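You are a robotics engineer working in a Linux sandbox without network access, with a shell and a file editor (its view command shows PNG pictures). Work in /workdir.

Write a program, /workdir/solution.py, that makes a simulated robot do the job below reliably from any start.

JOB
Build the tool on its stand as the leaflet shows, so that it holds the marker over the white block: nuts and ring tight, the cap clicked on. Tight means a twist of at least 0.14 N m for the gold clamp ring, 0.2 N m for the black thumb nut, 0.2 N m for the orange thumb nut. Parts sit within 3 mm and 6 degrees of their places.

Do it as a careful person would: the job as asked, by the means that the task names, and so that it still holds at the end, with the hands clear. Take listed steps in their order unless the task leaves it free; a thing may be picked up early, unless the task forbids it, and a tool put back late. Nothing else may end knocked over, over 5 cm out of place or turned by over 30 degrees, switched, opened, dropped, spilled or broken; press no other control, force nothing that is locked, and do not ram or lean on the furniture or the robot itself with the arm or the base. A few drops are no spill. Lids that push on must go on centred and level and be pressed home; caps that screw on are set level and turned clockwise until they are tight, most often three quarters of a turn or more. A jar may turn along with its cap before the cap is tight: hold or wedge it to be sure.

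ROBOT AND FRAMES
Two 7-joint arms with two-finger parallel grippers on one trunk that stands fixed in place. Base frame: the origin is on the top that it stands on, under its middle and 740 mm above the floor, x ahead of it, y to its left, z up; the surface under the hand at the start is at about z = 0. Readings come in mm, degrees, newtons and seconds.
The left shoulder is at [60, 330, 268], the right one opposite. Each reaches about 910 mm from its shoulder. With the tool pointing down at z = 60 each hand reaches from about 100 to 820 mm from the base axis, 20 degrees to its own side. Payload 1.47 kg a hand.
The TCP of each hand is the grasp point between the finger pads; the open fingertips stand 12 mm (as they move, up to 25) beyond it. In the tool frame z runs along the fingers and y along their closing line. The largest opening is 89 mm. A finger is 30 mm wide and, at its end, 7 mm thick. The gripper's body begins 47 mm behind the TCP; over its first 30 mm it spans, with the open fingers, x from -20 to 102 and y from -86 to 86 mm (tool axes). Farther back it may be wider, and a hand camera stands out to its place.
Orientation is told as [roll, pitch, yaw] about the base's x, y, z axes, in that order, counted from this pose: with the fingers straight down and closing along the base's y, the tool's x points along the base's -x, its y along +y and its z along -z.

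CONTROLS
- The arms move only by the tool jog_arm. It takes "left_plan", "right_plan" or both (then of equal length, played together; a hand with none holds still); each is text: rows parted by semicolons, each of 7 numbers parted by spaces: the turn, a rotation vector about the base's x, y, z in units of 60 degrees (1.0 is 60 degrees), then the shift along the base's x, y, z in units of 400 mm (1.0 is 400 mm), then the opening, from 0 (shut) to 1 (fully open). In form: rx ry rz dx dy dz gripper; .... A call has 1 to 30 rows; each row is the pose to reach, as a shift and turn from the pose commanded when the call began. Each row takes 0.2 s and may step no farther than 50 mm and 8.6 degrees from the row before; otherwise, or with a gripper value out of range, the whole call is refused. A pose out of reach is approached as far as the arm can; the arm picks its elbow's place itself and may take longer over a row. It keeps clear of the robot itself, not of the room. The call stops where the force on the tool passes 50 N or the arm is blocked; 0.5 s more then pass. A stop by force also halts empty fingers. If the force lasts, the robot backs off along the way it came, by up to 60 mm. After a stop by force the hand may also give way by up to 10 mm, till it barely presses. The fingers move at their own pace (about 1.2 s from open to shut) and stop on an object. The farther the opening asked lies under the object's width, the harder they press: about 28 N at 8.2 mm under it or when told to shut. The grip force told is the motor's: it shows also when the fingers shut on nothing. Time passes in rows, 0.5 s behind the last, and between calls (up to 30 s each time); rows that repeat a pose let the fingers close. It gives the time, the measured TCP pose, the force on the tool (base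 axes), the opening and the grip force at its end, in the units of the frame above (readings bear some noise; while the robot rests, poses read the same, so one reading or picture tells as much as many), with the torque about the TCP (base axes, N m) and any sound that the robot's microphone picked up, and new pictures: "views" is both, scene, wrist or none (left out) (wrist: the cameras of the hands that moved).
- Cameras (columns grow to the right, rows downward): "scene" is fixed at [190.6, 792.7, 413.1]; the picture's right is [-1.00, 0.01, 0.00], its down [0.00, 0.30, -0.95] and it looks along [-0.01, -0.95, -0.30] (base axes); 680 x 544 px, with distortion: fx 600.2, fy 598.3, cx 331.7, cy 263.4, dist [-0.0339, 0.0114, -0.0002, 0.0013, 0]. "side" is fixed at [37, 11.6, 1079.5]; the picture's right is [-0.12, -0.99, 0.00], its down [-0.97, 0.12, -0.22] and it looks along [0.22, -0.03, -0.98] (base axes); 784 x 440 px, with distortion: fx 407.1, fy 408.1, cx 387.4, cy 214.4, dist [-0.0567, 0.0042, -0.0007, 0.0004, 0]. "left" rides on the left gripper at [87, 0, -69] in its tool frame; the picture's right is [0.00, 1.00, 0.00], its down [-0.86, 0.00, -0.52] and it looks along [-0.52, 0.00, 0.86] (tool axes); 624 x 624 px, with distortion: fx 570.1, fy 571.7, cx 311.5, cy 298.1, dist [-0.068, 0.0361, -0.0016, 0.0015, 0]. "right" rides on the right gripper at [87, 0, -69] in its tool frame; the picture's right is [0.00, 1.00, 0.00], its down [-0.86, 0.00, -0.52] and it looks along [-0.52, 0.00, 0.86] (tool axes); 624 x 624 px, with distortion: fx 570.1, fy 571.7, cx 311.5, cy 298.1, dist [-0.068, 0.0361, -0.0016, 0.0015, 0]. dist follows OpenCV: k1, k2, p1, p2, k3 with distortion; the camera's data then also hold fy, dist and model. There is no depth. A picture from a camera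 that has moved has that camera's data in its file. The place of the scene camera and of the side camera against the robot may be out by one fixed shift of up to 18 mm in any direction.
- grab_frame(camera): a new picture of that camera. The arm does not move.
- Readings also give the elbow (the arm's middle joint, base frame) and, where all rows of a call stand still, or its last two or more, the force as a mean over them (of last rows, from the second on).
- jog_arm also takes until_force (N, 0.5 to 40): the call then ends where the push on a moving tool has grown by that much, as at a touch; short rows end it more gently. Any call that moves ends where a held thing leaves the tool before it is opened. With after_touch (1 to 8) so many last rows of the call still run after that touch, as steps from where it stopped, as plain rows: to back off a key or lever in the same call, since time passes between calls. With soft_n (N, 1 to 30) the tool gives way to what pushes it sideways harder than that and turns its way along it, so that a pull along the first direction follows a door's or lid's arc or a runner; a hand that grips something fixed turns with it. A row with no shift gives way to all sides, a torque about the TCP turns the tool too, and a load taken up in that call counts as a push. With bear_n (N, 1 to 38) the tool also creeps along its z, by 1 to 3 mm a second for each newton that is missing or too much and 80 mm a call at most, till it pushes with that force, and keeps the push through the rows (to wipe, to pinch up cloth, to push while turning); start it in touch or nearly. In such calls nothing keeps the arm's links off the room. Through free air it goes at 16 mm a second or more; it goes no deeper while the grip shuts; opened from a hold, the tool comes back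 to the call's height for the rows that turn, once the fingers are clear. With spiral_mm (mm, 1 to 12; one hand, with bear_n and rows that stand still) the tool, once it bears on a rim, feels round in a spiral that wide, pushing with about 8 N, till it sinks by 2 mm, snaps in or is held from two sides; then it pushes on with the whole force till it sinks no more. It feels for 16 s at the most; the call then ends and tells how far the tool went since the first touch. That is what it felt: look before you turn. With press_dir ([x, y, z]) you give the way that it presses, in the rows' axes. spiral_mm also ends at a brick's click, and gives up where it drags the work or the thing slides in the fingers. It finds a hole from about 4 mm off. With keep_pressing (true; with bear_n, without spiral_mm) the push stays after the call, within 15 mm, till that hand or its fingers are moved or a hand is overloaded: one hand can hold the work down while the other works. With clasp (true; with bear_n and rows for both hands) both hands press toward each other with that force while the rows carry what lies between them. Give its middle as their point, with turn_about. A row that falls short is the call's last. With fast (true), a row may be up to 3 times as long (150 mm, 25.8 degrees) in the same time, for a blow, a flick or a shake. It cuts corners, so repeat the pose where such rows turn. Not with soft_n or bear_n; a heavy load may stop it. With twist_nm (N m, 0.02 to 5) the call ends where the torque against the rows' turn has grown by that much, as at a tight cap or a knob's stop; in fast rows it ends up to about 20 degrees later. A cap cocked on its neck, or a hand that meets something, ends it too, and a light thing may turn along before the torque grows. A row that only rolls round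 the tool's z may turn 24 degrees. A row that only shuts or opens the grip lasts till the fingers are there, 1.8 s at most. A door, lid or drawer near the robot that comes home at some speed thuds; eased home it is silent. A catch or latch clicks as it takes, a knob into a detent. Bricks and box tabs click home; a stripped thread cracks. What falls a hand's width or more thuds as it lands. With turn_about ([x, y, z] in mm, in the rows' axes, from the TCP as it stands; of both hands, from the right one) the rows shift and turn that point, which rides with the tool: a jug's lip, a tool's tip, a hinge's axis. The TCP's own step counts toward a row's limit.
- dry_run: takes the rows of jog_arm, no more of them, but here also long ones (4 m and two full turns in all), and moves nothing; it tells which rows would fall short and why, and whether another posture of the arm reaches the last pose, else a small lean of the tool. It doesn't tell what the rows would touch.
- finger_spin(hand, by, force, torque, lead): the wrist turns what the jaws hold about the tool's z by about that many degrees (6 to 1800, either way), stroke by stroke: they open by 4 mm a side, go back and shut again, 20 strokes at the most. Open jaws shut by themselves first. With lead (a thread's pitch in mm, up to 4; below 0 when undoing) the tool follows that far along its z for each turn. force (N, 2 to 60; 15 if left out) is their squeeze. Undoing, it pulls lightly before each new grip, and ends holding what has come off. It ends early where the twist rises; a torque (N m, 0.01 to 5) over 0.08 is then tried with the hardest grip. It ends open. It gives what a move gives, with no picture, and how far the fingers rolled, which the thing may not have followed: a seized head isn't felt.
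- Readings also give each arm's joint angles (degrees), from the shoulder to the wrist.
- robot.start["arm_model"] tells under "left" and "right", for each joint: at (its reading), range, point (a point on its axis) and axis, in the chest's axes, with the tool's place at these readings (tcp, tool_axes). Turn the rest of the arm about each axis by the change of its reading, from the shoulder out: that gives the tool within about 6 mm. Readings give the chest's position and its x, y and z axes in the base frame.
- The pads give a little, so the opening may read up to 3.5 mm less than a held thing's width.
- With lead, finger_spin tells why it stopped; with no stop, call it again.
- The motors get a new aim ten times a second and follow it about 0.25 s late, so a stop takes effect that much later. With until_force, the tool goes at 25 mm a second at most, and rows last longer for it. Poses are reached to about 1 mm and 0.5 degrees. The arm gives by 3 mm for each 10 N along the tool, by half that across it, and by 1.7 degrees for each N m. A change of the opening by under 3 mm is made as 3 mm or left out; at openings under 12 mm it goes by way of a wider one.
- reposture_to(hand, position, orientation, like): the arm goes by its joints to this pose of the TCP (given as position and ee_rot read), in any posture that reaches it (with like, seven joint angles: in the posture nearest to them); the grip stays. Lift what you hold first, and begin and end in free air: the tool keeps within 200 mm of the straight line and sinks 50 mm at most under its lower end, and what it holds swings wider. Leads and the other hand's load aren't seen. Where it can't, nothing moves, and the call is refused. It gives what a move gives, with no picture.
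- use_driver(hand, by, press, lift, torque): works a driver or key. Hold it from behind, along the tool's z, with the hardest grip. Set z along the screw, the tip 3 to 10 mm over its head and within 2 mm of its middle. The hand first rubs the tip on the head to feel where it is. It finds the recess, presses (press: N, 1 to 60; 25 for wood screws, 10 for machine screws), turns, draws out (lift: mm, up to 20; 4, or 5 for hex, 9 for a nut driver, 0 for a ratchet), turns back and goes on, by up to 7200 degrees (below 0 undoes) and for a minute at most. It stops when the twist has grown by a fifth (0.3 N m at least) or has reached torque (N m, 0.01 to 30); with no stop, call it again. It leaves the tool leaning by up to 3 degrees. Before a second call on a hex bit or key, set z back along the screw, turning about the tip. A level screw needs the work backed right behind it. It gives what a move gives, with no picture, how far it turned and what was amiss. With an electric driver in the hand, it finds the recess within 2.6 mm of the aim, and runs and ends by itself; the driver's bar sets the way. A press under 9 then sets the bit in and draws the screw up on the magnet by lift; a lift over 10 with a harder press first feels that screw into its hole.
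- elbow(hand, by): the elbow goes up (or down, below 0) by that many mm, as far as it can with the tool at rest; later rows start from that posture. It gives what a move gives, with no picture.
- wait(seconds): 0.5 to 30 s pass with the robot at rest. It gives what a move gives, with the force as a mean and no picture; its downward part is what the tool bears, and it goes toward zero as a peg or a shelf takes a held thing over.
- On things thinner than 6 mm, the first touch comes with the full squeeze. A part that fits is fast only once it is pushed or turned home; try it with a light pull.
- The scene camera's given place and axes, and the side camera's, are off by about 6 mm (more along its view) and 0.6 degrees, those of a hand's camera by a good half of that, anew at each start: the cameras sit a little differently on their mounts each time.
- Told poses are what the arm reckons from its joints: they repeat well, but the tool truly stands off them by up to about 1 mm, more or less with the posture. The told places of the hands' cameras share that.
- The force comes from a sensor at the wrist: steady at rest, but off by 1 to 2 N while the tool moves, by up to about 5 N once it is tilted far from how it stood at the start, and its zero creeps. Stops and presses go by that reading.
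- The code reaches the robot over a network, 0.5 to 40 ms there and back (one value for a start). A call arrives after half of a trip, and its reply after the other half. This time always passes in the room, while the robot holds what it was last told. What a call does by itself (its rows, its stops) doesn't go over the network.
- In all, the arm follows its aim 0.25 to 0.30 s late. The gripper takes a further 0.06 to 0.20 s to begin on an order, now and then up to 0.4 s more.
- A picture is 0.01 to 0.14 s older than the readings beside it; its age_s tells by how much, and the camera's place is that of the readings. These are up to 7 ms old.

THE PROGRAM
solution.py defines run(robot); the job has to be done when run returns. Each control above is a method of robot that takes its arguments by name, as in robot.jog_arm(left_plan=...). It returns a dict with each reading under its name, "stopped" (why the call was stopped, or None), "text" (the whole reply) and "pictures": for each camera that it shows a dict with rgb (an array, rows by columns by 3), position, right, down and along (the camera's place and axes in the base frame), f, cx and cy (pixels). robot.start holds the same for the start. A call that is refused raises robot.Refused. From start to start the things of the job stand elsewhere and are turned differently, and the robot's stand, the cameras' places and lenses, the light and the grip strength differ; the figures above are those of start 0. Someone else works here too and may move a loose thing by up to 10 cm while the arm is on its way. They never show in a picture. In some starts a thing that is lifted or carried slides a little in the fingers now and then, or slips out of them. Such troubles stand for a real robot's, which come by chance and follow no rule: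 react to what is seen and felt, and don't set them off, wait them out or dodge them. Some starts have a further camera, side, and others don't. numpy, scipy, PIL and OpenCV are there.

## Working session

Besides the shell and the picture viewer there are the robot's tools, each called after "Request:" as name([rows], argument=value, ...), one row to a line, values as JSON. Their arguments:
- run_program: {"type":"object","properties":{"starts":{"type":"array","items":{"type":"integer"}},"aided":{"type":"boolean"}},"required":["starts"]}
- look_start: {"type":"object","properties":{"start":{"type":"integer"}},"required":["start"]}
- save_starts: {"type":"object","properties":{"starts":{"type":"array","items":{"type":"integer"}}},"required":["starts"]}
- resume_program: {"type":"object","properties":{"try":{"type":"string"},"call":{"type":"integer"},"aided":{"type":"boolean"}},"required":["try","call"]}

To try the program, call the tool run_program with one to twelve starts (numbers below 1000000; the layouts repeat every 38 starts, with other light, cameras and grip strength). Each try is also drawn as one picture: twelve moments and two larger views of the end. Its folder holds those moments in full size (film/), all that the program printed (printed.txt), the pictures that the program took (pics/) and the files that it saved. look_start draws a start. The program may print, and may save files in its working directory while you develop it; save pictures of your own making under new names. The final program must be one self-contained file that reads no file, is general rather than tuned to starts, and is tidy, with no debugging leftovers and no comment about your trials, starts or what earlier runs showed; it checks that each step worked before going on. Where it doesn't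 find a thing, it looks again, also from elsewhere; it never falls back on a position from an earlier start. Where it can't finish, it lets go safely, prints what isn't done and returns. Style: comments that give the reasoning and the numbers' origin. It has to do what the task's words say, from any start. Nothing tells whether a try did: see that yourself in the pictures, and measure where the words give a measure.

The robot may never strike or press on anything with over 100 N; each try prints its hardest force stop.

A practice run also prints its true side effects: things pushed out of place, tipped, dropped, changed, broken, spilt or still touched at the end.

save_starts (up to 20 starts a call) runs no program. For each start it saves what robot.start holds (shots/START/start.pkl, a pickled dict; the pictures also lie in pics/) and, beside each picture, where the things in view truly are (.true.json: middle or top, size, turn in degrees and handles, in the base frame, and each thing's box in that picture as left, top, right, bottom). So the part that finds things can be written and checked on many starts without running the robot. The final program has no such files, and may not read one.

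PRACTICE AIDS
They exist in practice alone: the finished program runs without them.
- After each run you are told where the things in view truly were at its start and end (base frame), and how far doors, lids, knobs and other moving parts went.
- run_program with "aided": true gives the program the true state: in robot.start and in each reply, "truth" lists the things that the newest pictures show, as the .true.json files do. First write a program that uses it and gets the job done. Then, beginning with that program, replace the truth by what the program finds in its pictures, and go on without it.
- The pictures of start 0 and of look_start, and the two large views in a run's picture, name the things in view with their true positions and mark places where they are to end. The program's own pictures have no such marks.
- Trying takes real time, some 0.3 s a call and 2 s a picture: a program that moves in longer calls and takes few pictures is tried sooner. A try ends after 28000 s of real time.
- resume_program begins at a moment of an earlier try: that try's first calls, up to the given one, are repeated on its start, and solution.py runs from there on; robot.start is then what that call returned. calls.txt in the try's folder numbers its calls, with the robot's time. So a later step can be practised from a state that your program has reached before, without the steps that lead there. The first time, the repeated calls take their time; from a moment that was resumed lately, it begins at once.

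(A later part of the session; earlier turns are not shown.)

```bash
cd /workdir; cat src/g_plan.py src/h_job.py; for f in dev/hooks.py dev/r1.py dev/mk.py dev/lib.py dev/fake.py dev/t8.py dev/mont.py; do echo "#### $f"; cat $f; done
```

```text
# ---------------------------------------------------------------- choosing grips

# A way to hold a part: where along it, the fingertips' height over its base, the
# hand's yaws in its frame, and its width between the pads.
Grip = collections.namedtuple("Grip", "x tips yaws width")
ACROSS, SQUARE, ANY = (0, 180), (0, 90, 180, 270), tuple(range(0, 360, 15))
GRIPS = {"mount": [Grip(0, 2.5, ANY, 55.6)],
         "block": [Grip(x, 12, ACROSS, 54) for x in (0, -14, 14)],
         "post": [Grip(0, 48, SQUARE, 24.9)],
         "body": [Grip(18, 22, ACROSS, 17.7)],          # the strut, over the middle of its mass
         "black nut": [Grip(0, 7, (0,), 25.8)],
         "orange nut": [Grip(0, 6, (0,), 25.8)],
         "ring": [Grip(0, 6, (0,), 27)],
         "carriage": [Grip(-21, 18, ACROSS, 47.7)],     # high, so that the palm stays over the rods and the stud
         "plate": [Grip(0, 3, ACROSS, 48), Grip(0, 3, (90, 270), 44)],
         "rod": [Grip(x, 70, (0,), 6) for x in (-7, 7)],            # off the pads' middle, to clear the column
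         "spring": [Grip(x, 18, (0,), 10.4) for x in (-6, 6)],
         "marker": [Grip(0, 72, (0,), 12.2)],
         "cap": [Grip(0, 24, ACROSS, 14)]}              # beside its clip
ROUND = ("black nut", "orange nut", "ring", "rod", "spring", "marker")
APPROACH = 100.0    # from this far back the camera has the part in the middle of its picture

# A chosen way to take a part: start is the part's pose, hold its pose in the tool frame.
Pick = collections.namedtuple("Pick", "cost hand start hold width opening joints")


def hold_of(grip, yaw, pitch):
    """The part's pose in the tool frame. A leaning pad keeps its low corner at the fingertips' height, near the part's middle."""
    tips = tool_pose((grip.x, 0, grip.tips + 15.5 * abs(np.sin(np.radians(pitch)))), yaw, pitch)
    return inverse(tips @ pose(x=6 * np.sign(pitch), z=-fingertip(grip.width)))


def backed(T, distance):
    return T @ pose(z=-distance)


def crowding(gap):
    """The cost of passing this close to something; 3 mm is what the errors of sight and arm may take."""
    return 4 * (1 - min(gap, 20) / 20) ** 2 if gap >= 3 else np.inf


def take_cost(around, thing, start, hold, opening):
    """The cost of coming in along the tool's z to a part, and leaving with it; and the posture to come from."""
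    T = start @ inverse(hold)
    boxes = hand_boxes(opening)
    cost = crowding(min(around.gap(swept(boxes, APPROACH), T),
                        around.gap(thing.shape.bounds, backed(T, 0.7 * APPROACH) @ hold)))
    if (cost == np.inf or carry(T, box_corners(boxes))[:, 2].min() < 1.5
            or box_gap(swept(boxes, APPROACH), inverse(hold), thing.shape.skin) < 2):
        return np.inf, None
    strain, joints = around.posture([backed(T, APPROACH), T])
    return cost + strain, joints


def picks(hand, thing, pitches, start=None):
    """The best way for a hand to take a thing with each of its grips, cheapest first."""
    around, found = Surroundings(hand, skip=[thing]), []
    start = thing.pose if start is None else start
    starts = [start @ pose(yaw=yaw) for yaw in (ANY if thing.kind in ROUND else (0,))]
    for (rank, grip), pitch in itertools.product(enumerate(GRIPS[thing.kind]), pitches):
        for yaw in grip.yaws:
            hold, options = hold_of(grip, yaw, pitch), []
            for at in starts:
                for spare, penalty in ((16, 0), (9, 1)):
                    cost, joints = take_cost(around, thing, at, hold, grip.width + spare)
                    cost += penalty + 0.2 * rank + abs(pitch) / 10
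                    options.append(Pick(cost, hand, at, hold, grip.width, grip.width + spare, joints))
                    if cost < 1:
                        break
            found.append(min(options, key=lambda pick: pick.cost))
    return sorted((pick for pick in found if pick.cost < np.inf), key=lambda pick: pick.cost)


RELEASE = 8.0       # the fingers let go by 4 mm a side
VIEW_GAP = 40.0     # with this much air under it, a held part doesn't hide its place from the camera


def best_seat(around, step, hold, width):
    """The cheapest of the step's seats for a part held like this, as (cost, seat, posture above it)."""
    options = [(np.inf, None, None)]
    boxes = swept(hand_boxes(width + RELEASE), step.entry + VIEW_GAP)
    for seat in step.seats():
        T = seat @ inverse(hold)
        stops = [T] + [turned(T, yaw, seat[:3, 3]) for yaw in ((30, -30) if step.torque else ())]
        cost = crowding(min(around.gap(boxes, P) for P in stops) + 2 + step.leeway) / 2   # a place is known closely
        if cost < np.inf:
            strain, joints = around.posture([shifted(T, z=step.entry + VIEW_GAP)] + stops)
            options.append((cost + strain, seat, joints))
    return min(options, key=lambda option: option[0])


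def direct_pick(hands, thing, step, start=None):
    """The best upright pick from which the same hand can also seat the part; None if there is none."""
    best = None
    for hand in hands:
        around = Surroundings(hand, skip=[thing])
        for pick in picks(hand, thing, (0,), start):
            if best and pick.cost >= best.cost:
                break
            cost = pick.cost + best_seat(around, step, pick.hold, pick.width)[0]
            if cost < (best.cost if best else np.inf):
                best = pick._replace(cost=cost)
    return best

# ---------------------------------------------------------------- handling a part

class Step:
    """One part's place: a pose in the frame of the thing that carries it.

    entry is the height over the seat at which the part first meets its pin or hole.
    """

    def __init__(self, kind, base, place, yaws, entry, torque=0.0, leeway=0.0, drop=0.0):
        self.kind, self.base, self.place, self.yaws = kind, base, place, yaws
        self.entry, self.torque, self.leeway, self.drop = entry, torque, leeway, drop
        self.thing = None

    def seats(self):
        return [self.base.thing.pose @ pose(*self.place, yaw) @ pose(z=self.drop) for yaw in self.yaws]


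def leaflet(stand):
    """The steps in the leaflet's order."""
    base = Step("stand", None, None, None, 0)
    base.thing = stand
    body = Step("body", base, (STUDS[0] - BAR_HOLES[0], 0, 87), (0,), 20)
    rods = [Step("rod", body, (ROD_HOLE[0], side * ROD_HOLE[1], 4), ANY, 20) for side in (-1, 1)]
    carriage = Step("carriage", body, (ROD_HOLE[0] - CARRIAGE_HOLES, 0, 23.8), (0,), 75)
    marker = Step("marker", carriage, (HOLDER, 0, -7), ANY, 43)
    return [Step("mount", base, (PEG, 0, PLATE_TOP), ACROSS, 6),
            Step("block", base, (PEG, 0, PLATE_TOP + 24.3), (0,), 9.5),
            *(Step("post", base, (x, 0, PLATE_TOP), SQUARE, STUD_TOP - PLATE_TOP) for x in STUDS),
            body,
            *(Step("black nut", base, (x, 0, 100.8), ANY, 6.2, torque=0.2) for x in STUDS),
            *rods,
            carriage,
            *(Step("spring", body, (ROD_HOLE[0], side * ROD_HOLE[1], 53.5), ANY, 35, drop=10) for side in (-1, 1)),
            Step("plate", body, (COLUMN_STUD + 11, 0, 88.8), (0,), 19.2),
            Step("orange nut", body, (COLUMN_STUD, 0, 100.7), ANY, 7.3, torque=0.2),
            marker,
            Step("ring", carriage, (HOLDER, 0, 30), ANY, 85, torque=0.14, leeway=2),
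            Step("cap", marker, (0, 0, 97), ANY, 25)]


IN_HAND = (1.5, 0.5, 1.0, 0.3, 1.0, 1.0)    # the pads fix y and two of the turns (tool axes)


def relocate(cell, view, thing):
    """Measure a loose thing again from close by."""
    others = cell.solids(without=[thing])
    if thing.kind in TOP_FACES:
        found = search(view, thing.kind, thing.pose[:2, 3], 30, others=others)
        if not found or found[0][0] < 0.5:
            raise Trouble(f"the {thing.kind} is not where it was")
        thing.pose = found[0][1]
        return
    rack = cell.all_of("rack")[0]
    inside = [t for t in cell.things if t.kind in ("rod", "spring", "cap", "marker") and not t.placed]
    T, support = fit(view, rack.shape, rack.pose, reaches=(16, 10, 6, 3, 2, 2), others=cell.solids(without=[rack]))
    change, rack.pose = T @ inverse(rack.pose), T
    for t in inside:
        t.pose = change @ t.pose
    if thing.kind != "spring":
        thing.pose = fit(view, thing.shape, thing.pose, (2.5, 2.5, 0.05, 3, 3, 0.01) if thing.kind == "rod" else (1, 1, 0.05, 1, 1, 0.01),
                         reaches=(16, 10, 6, 3, 2, 2), others=cell.solids(without=[thing]))[0]


def measure_hold(hand, view, free=IN_HAND):
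    thing = hand.load
    T, support = fit(view, thing.shape, view.tool @ hand.hold, free, (10, 6, 4, 3, 2, 2), axes=view.tool)
    if thing.kind != "spring":
        hand.hold = inverse(view.tool) @ T
    return support


def take(pick, thing):
    hand, cell = pick.hand, pick.hand.cell
    hand.travel(backed(pick.start @ inverse(pick.hold), APPROACH), pick.joints, opening=pick.opening)
    relocate(cell, hand.look(), thing)
    # A round or square part may have been measured in another of its like turns.
    turn = wrap(yaw_of(inverse(thing.pose) @ pick.start))
    period = 1e-6 if thing.kind in ROUND else {"post": 90, "mount": 180}.get(thing.kind, 360)
    thing.pose = thing.pose @ pose(yaw=period * round(turn / period))
    T = thing.pose @ inverse(pick.hold)
    depth = carry(pick.hold, thing.shape.skin)[:, 2].min()
    hand.move(backed(T, fingertip(pick.opening) - depth + 6))
    if hand.feel([T], 8):
        raise Trouble(f"the fingers met something on the way to the {thing.kind}")
    hand.set_fingers(0)
    if not -4.5 < hand.width - pick.width < 2:
        raise Trouble(f"the fingers closed to {hand.width:.0f} mm on the {thing.kind}")
    hand.load, hand.hold = thing, inverse(hand.pose) @ thing.pose
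    hand.hold[1, 3] = pick.hold[1, 3]
    measure_hold(hand, hand.look())
    hand.move(backed(hand.pose, APPROACH), step=25)


def measure_work(cell, view):
    """Measure the stand with all that is on it. This takes out the arm's own error in this posture."""
    stand = cell.all_of("stand")[0]
    work = [t for t in cell.things if t.placed]
    T, support = fit(view, stand.shape, stand.pose, (1.5, 1.5, 0.7, 0.1, 0.1, 0.3), (8, 5, 3, 2),
                     cell.solids(without=[stand] + work), riders=[(t.shape, t.pose) for t in work if t.kind != "spring"])
    change = T @ inverse(stand.pose)
    for thing in [stand] + work:
        thing.pose = change @ thing.pose
    return support


def bring(hand, step, width):
    """Carry the load to just over its place. Returns the seat."""
    cell, thing = hand.cell, hand.load
    cost, seat, joints = best_seat(Surroundings(hand), step, hand.hold, width)
    if seat is None:
        raise Trouble(f"the {hand.side} hand can't seat the {thing.kind}")
    local = inverse(step.base.thing.pose) @ seat
    hand.travel(shifted(seat, z=step.entry + VIEW_GAP) @ inverse(hand.hold), joints)
    view = hand.look()
    measure_hold(hand, view)
    thing.pose = view.tool @ hand.hold
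    measure_work(cell, view)
    return step.base.thing.pose @ local


def lower(hand, seat, entry, force=6.0):
    """Slide the load down its guide. Returns how far over its seat it stopped."""
    def at(height):
        return seat @ pose(z=height) @ inverse(hand.hold)
    hand.settle(at(entry + 2.5))
    heights = np.arange(entry + 1.5, -2.1, -1.0)
    hand.feel([at(h) for h in heights if h > entry - 5 or h < 4], force, step=40)
    return (inverse(seat) @ hand.pose @ hand.hold)[2, 3]


def let_go(hand, width, rise):
    thing = hand.load
    thing.pose = hand.pose @ hand.hold
    hand.set_fingers(width + RELEASE)
    hand.load = None
    hand.move(shifted(hand.pose, z=rise), step=25)


def do_step(cell, step, survey):
    options = [(direct_pick(cell.hands, thing, step), thing) for thing in cell.all_of(step.kind) if not thing.placed]
    options = [option for option in options if option[0]]
    if not options:
        raise Trouble(f"no way to take the {step.kind}")
    pick, thing = min(options, key=lambda option: option[0].cost)
    hand = pick.hand
    cell.make_way(hand)
    if not hand.calibrated:
        calibrate(hand, survey.views)
    take(pick, thing)
    seat = bring(hand, step, pick.width)
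    height = lower(hand, seat, step.entry)
    log("height", height, "force", hand.reading("force"))
    if step.torque:
        screw(hand, step, pick.width)
    let_go(hand, pick.width, step.entry + VIEW_GAP + 20)
    thing.pose, thing.placed, step.thing = seat @ pose(z=-step.drop), True, thing
    view = hand.look()
    measure_work(cell, view)
    fit(view, thing.shape, thing.pose, (0.5, 0.5, 3, 2, 2, 2), (10, 6, 4, 3, 2, 2), cell.solids(without=[thing]))


def screw(hand, step, width):
    raise Trouble("screw")
#### dev/hooks.py

# ---- development hooks
import pickle, time, base64, traceback, sys
np.set_printoptions(precision=2, suppress=True, linewidth=220)
class D: n = 0; cell = None; file = None; fits = []; t0 = time.time(); depth = 0
def log(*a):
    if D.file is None: D.file = open('log.txt', 'w')
    print(*[round(float(x), 2) if isinstance(x, (float, np.floating)) else x for x in a], file=D.file, flush=True)
_call = Cell.call
def _logged_call(self, control, **k):
    D.cell = self
    try: r = _call(self, control, **k)
    except Trouble as e:
        D.n += 1; log('  #%d' % D.n, control, 'REFUSED', e); raise
    D.n += 1
    side = k.get('hand') or k.get('camera') or ('left' if 'left_plan' in k else 'right')
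    if control == 'grab_frame': log('  #%d look %s' % (D.n, side)); return r
    extra = {a: b for a, b in k.items() if not a.endswith('_plan') and a not in ('views', 'hand', 'position', 'orientation', 'like')}
    if control == 'dry_run': log('  #%d dry' % D.n, r['text'][:200]); return r
    known = ('time_s', 'chest', 'left_', 'right_')
    more = [l for l in r['text'].split('\n') if l and not l.startswith(known) and 'joints allow' not in l]
    log('  #%d t%.0f/%.0f %s %s' % (D.n, r['time_s'], time.time() - D.t0, control[:3], side[0]), len(k.get(side + '_plan', '').split(';')), extra or '', r[side + '_position'], r[side + '_ee_rot'],
        'F', r[side + '_force'], 'M', r[side + '_torque'], 'w', r[side + '_grip_width'], r[side + '_gripper_force'], *more)
    return r
Cell.call = _logged_call
_look = Hand.look
def _numbered_look(self):
    v = _look(self); v.n = D.n; return v
Hand.look = _numbered_look
KIND = {id(s): k for k, s in SHAPES.items()}
_fit = fit
def fit(view, shape, T, free=ON_TABLE, reaches=(6, 4, 3, 2, 2), others=(), axes=None, riders=()):
    R, s = _fit(view, shape, T, free, reaches, others, axes, riders)
    who = sys._getframe(1).f_code.co_name
    if who not in ('search', '<listcomp>'):
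        A = (np.eye(4) if axes is None else axes)[:3, :3]
        log('    fit', who, KIND.get(id(shape)), 'sup %.2f' % s, 'd', A.T @ (carry(R, shape.middle) - carry(T, shape.middle)), A.T @ turn_between(T, R))
        D.fits.append(dict(n=getattr(view, 'n', 0), side=view.hand.side, mount=view.hand.mount.copy(), opening=view.opening, who=who, kind=KIND.get(id(shape)), T0=T, T=R, sup=s, free=free, axes=axes, reaches=reaches,
                           riders=[(KIND.get(id(a)), b) for a, b in riders], others=[(KIND.get(id(a)), b) for a, b in others]))
    return R, s
_search = search
def search(view, kind, around, radius, count=4, others=()):
    r = _search(view, kind, around, radius, count, others)
    if radius < 300:
        log('    search', kind, radius, [(round(float(s), 2), (T[:2, 3] - around).round(1).tolist()) for s, T in r])
        for s, T in r[:1]: D.fits.append(dict(n=getattr(view, 'n', 0), side=view.hand.side, mount=view.hand.mount.copy(), opening=view.opening, who='search', kind=kind, T0=T, T=T, sup=s, riders=[], others=[(KIND.get(id(a)), b) for a, b in others]))
    return r
def snapshot(cell, steps, name):
    st = dict(n=D.n, things=[{k: v for k, v in t.__dict__.items() if k != 'shape'} for t in cell.things],
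              hands=[dict(mount=h.mount, calibrated=h.calibrated, opening=h.opening, hold=h.hold, load=cell.things.index(h.load) if h.load else None) for h in cell.hands],
              steps=[cell.things.index(s.thing) if s.thing else None for s in steps], model=D.model,
              readings={k: v for k, v in cell.readings.items() if k not in ('pictures', 'truth')})
    pickle.dump(st, open('state_%s.pkl' % name, 'wb')); pickle.dump(D.fits, open('fits.pkl', 'wb'))
def restore(robot, st):
    robot.start['arm_model'] = st['model']; cell = Cell(robot); cell.things = []
    for d in st['things']:
        t = Thing(d['kind'], d['pose']); t.__dict__.update(d); cell.things.append(t)
    for h, d in zip(cell.hands, st['hands']):
        h.__dict__.update(d); h.load = None if d['load'] is None else cell.things[d['load']]
    steps = leaflet(cell.all_of('stand')[0])
    for s, k in zip(steps, st['steps']): s.thing = None if k is None else cell.things[k]
    D.n = st['n']; D.model = st['model']
    return cell, steps
#### dev/r1.py

def run(robot):
    steps = []
    try:
        if STATE:
            cell, steps = restore(robot, pickle.loads(base64.b64decode(STATE))); survey = Survey(cell)
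        else:
            D.model = robot.start['arm_model']; cell = Cell(robot); survey = Survey(cell); survey.run()
            steps = leaflet(cell.all_of('stand')[0])
            for t in cell.things: log(t.kind, t.pose[:3, 3], yaw_of(t.pose))
        for k, step in enumerate(steps[:LAST]):
            if step.thing: continue
            snapshot(cell, steps, k); log('STEP', k, step.kind, 'at call', D.n)
            do_step(cell, step, survey)
    except Exception as e:
        log(traceback.format_exc()); print('ENDED', repr(e))
    if steps: snapshot(cell, steps, 'end')
    for h in cell.hands: log(h.side, h.mount[:3, 3], turn_between(np.eye(4), h.mount))
#### dev/mk.py
"""mk.py runner [last] [state.pkl]"""
import sys,glob,base64,ast,pickle
src=''.join(open(f).read() for f in sorted(glob.glob('/workdir/src/[a-y]_*.py')))+open('/workdir/dev/hooks.py').read()
last=int(sys.argv[2]) if len(sys.argv)>2 else 99
st=base64.b64encode(open(sys.argv[3],'rb').read()).decode() if len(sys.argv)>3 else ''
if st: print('resume at call',pickle.load(open(sys.argv[3],'rb'))['n'])
src+=f'\nLAST={last}\nSTATE={st!r}\n'+open('/workdir/dev/'+sys.argv[1]).read()
ast.parse(src); open('/workdir/solution.py','w').write(src)
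#### dev/lib.py
"""loads the src parts as one module namespace"""
import glob,sys,types,pickle,os,json
m=types.ModuleType('sol')
for f in sorted(glob.glob('/workdir/src/[a-y]_*.py')): exec(compile(open(f).read(),f,'exec'),m.__dict__)
globals().update({k:v for k,v in m.__dict__.items() if not k.startswith('__')})
class FakeHand:
    def __init__(s,e=np.zeros(6)):
        s.mount=np.eye(4); s.mount[:3,3]=e[:3]; s.mount[:3,:3]=Rotation.from_rotvec(e[3:],degrees=True).as_matrix()
def overlay(view,items,zoom=None,size=620,gamma=.7,rot=True):
    im=(255*(view.rgb[:,:,::-1]/255.)**gamma).astype(np.uint8); P=[]
    for it in items:
        sh,T=it[:2]; sh=SHAPES[sh] if isinstance(sh,str) else sh
        s=Sight(view,sh,T); P.append(view.project(carry(T,s.points))[0])
    A=np.concatenate(P) if P else np.zeros((0,2))
    if zoom and len(A): lo=A.min(0)-zoom; hi=A.max(0)+zoom
    else: lo=np.zeros(2); hi=view.size
    z=size/max(hi-lo); im=cv2.warpAffine(im,np.array([[z,0,-z*lo[0]],[0,z,-z*lo[1]]]),(size,size),flags=cv2.INTER_CUBIC)
    for k,p in enumerate(P):
        for u in (p-lo)*z: cv2.circle(im,(int(u[0]*16),int(u[1]*16)),12,[(0,0,255),(0,255,0),(255,0,255),(0,255,255)][k%4],-1,cv2.LINE_AA,4)
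    return cv2.rotate(im,cv2.ROTATE_180) if rot else im
NAMES={'block mount':'mount','white sample block':'block','profile post':'post','tool body':'body','marker carriage':'carriage','green spring plate':'plate','black thumb nut':'black nut','orange thumb nut':'orange nut','gold clamp ring':'ring','guide rod':'rod','coil spring':'spring','tracing marker':'marker','red pen cap':'cap'}
def truth(i):
    T={}
    for c in ['side','scene','left','right']:
        for t in json.load(open(f'/workdir/shots/{i%38}/pics/000_{c}.true.json'))['things']:
            T[(t['name'],tuple(t['centre']))]=(NAMES[t['name']],np.array(t['centre']),t['yaw'])
    return list(T.values())
def picture(run,n,side):
    f=f'/workdir/runs/{run}/pics/{n:03d}_{side}'
    p=json.load(open(f+'.json')); p['rgb']=cv2.imread(f+'.png')[:,:,::-1].copy(); return p
def view_of(run,f):
    h=FakeHand(); h.mount=f['mount']; return View(picture(run,f['n'],f['side']),h,f['opening'])
#### dev/fake.py
"""a kinematic stand-in for the robot, for planning checks"""
import sys; sys.path.insert(0,'/workdir/dev')
from lib import *
class Refused(Exception): pass
class Fake:
    Refused=Refused
    def __init__(s,i):
        s.start=pickle.load(open(f'/workdir/shots/{i%38}/start.pkl','rb')); s.r=dict(s.start)
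        s.arm={h:Arm(s.start['arm_model'][h],pose(*s.start['chest position'])) for h in('left','right')}; s.n=0
    def setq(s,h,q,T):
        s.r=dict(s.r); s.r[h+'_joint angles']=list(q); s.r[h+'_position']=list(T[:3,3]); s.r[h+'_ee_rot']=list(Rotation.from_matrix((T@DOWN)[:3,:3]).as_euler('xyz',degrees=True)); s.r['stopped']=None; s.n+=1
        return s.r
    def reposture_to(s,hand,position,orientation,like): return s.setq(hand,like,pose(*position,*orientation[::-1])@DOWN)
    def jog_arm(s,**k):
        h='left' if 'left_plan' in k else 'right'; row=np.array(k[h+'_plan'].split(';')[-1].split(),float)
        T=pose(*s.r[h+'_position'],*s.r[h+'_ee_rot'][::-1])@DOWN; T=twisted(T,np.r_[row[3:6]*400,np.radians(row[:3]*60)],T[:3,3])
        Q=s.arm[h].postures(T); q=Q[norm(Q-s.r[h+'_joint angles']).argmin()]; s.setq(h,q,T); s.r[h+'_grip_width']=row[6]*88.8; return s.r
    def dry_run(s,**k): return {'stopped':None}
    def grab_frame(s,camera): return {'pictures':s.start['pictures']}
def load_state(run,name):
    st=pickle.load(open(f'/workdir/runs/{run}/state_{name}.pkl','rb')); r=Fake(int(run.split('start')[1]))
    if 'readings' in st: r.r.update(st['readings']); r.start.update(st['readings'])
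    cell=Cell(r); cell.things=[]
    for d in st['things']:
        t=Thing(d['kind'],d['pose']); t.__dict__.update(d); cell.things.append(t)
    for h,d in zip(cell.hands,st['hands']):
        h.__dict__.update(d); h.load=None if d['load'] is None else cell.things[d['load']]
    steps=leaflet(cell.all_of('stand')[0])
    for s,k in zip(steps,st['steps']): s.thing=None if k is None else cell.things[k]
    return cell,steps
np.set_printoptions(precision=2,suppress=True,linewidth=200)
#### dev/t8.py
"""offline planning check: the nominal pipeline on survey data"""
from fake import *
import lib,time
np.set_printoptions(precision=2,suppress=True,linewidth=200)
for run in sys.argv[1:]:
    i=int(run.split('start')[1]); cell=Cell(Fake(i)); f=f'/tmp/things_{run}.pkl'
    if not os.path.exists(f):
        S=Survey(cell)
        for n,(h,p) in enumerate(pickle.load(open(f'runs/{run}/survey.pkl','rb'))): S.study(View(p,cell.hands[h=='right'],88.8))
        pickle.dump([(t.kind,t.pose) for t in cell.things],open(f,'wb'))
    cell.things=[Thing(*a) for a in pickle.load(open(f,'rb'))]
    for h in cell.hands: cell.make_way(h)
    for step in leaflet(cell.all_of('stand')[0]):
        t=time.time(); opts=[(direct_pick(cell.hands,th,step),th) for th in cell.all_of(step.kind) if not th.placed]
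        good=[o for o in opts if o[0]]
        if good:
            p,th=min(good,key=lambda o:o[0].cost); c,seat,q=best_seat(Surroundings(p.hand,[th]),step,p.hold,p.width)
            print(step.kind,p.hand.side,round(p.cost,2),round(c,2),p.opening,p.joints.round(),q.round(),'seat yaw',round(yaw_of(inverse(cell.all_of('stand')[0].pose)@seat@inverse(p.hold)@DOWN)),round(time.time()-t,1))
        else:
            th=opts[0][1]; print(step.kind,'NONE',th.pose[:2,3],[(p.hand.side,round(p.cost,1)) for h in cell.hands for p in picks(h,th,(0,-15,15,-30,30))[:2]],round(time.time()-t,1)); seat=step.seats()[0]
        th.pose=seat@pose(z=-step.drop); th.placed=True; step.thing=th
#### dev/mont.py
import sys,cv2,numpy as np
def mont(files,out,cols=3,scale=1.0,labels=None):
    ims=[cv2.imread(f) if isinstance(f,str) else f for f in files]
    ims=[cv2.resize(i,None,fx=scale,fy=scale,interpolation=cv2.INTER_AREA if scale<1 else cv2.INTER_CUBIC) for i in ims]
    h=max(i.shape[0] for i in ims);w=max(i.shape[1] for i in ims)
    rows=(len(ims)+cols-1)//cols
    M=np.zeros((rows*h,cols*w,3),np.uint8)
    for k,i in enumerate(ims):
        r,c=divmod(k,cols);M[r*h:r*h+i.shape[0],c*w:c*w+i.shape[1]]=i
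        if labels: cv2.putText(M,str(labels[k]),(c*w+4,r*h+16),0,0.5,(0,255,255),1)
    cv2.imwrite(out,M)
if __name__=='__main__':
    mont(sys.argv[4:],sys.argv[1],int(sys.argv[2]),float(sys.argv[3]),[f.split('/')[-1][:-4] for f in sys.argv[4:]])
```

```bash
cd /workdir; ls view | head -50; ls runs/007_start0 runs/007_start0/pics | head -80; tail -30 runs/007_start0/log.txt | cut -c1-220
```

```text
a.png
b.png
c.png
runs/007_start0:
calls.txt
film
film.png
fits.pkl
log.txt
pics
printed.txt
solution.py
state_0.pkl
state_end.pkl

runs/007_start0/pics:
000_left.json
000_left.png
000_right.json
000_right.png
000_scene.json
000_scene.png
000_side.json
000_side.png
007_left.json
007_left.png
009_left.json
009_left.png
012_left.json
012_left.png
014_left.json
014_left.png
019_right.json
019_right.png
022_right.json
022_right.png
024_right.json
024_right.png
028_right.json
028_right.png
031_right.json
031_right.png
033_right.json
033_right.png
041_left.json
041_left.png
044_left.json
044_left.png
046_left.json
046_left.png
    fit calibrate stand sup 0.82 d [-0.09 -3.34  0.  ] [-0.    0.    0.18]
    fit calibrate stand sup 0.87 d [-0.68  0.2   1.83] [-0.23  0.25  0.04]
    fit calibrate stand sup 0.85 d [0.43 0.47 0.18] [ 0.04 -0.22 -0.03]
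    fit calibrate stand sup 0.86 d [-0.21 -0.04  1.16] [-0.16 -0.39  0.  ]
    fit calibrate stand sup 0.93 d [1.95 0.84 1.51] [-0.01  0.22 -0.01]
    fit calibrate stand sup 0.93 d [-0.25  0.71  1.4 ] [-0.07  0.46 -0.07]
    fit calibrate stand sup 0.88 d [-0.34  0.08  0.72] [0.02 0.05 0.02]
    fit calibrate stand sup 0.85 d [0.02 0.63 0.08] [-0.18 -0.07 -0.05]
    fit calibrate stand sup 0.86 d [-0.12 -0.63 -0.18] [-0.07 -0.11 -0.03]
    fit calibrate stand sup 0.91 d [2.   1.24 2.07] [ 0.37  0.04 -0.06]
    fit calibrate stand sup 0.93 d [-0.47  0.02 -0.75] [-0.    0.39 -0.09]
Traceback (most recent call last):
  File "solution.py", line 1696, in run
    do_step(cell, step, survey)
    ~~~~~~~^^^^^^^^^^^^^^^^^^^^
  File "solution.py", line 1603, in do_step
    take(pick, thing)
    ~~~~^^^^^^^^^^^^^
  File "solution.py", line 1528, in take
    hand.travel(backed(pick.start @ inverse(pick.hold), APPROACH), pick.joints, opening=pick.opening)
    ~~~~~~~~~~~^^^^^^^^^^^^^^^^^^^^^^^^^^^^^^^^^^^^^^^^^^^^^^^^^^^^^^^^^^^^^^^^^^^^^^^^^^^^^^^^^^^^^^
  File "solution.py", line 1115, in travel
    up, stops, over = self.route(T, joints, around, floor, max(self.width, opening))
                      ~~~~~~~~~~^^^^^^^^^^^^^^^^^^^^^^^^^^^^^^^^^^^^^^^^^^^^^^^^^^^^
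  File "solution.py", line 1098, in route
    raise Trouble(f"no clear way for the {self.side} hand")
<run_path>.Trouble: no clear way for the left hand

left [-0.78 -1.13  1.55] [ 0.22 -0.02  0.04]
right [0. 0. 0.] [0. 0. 0.]
```

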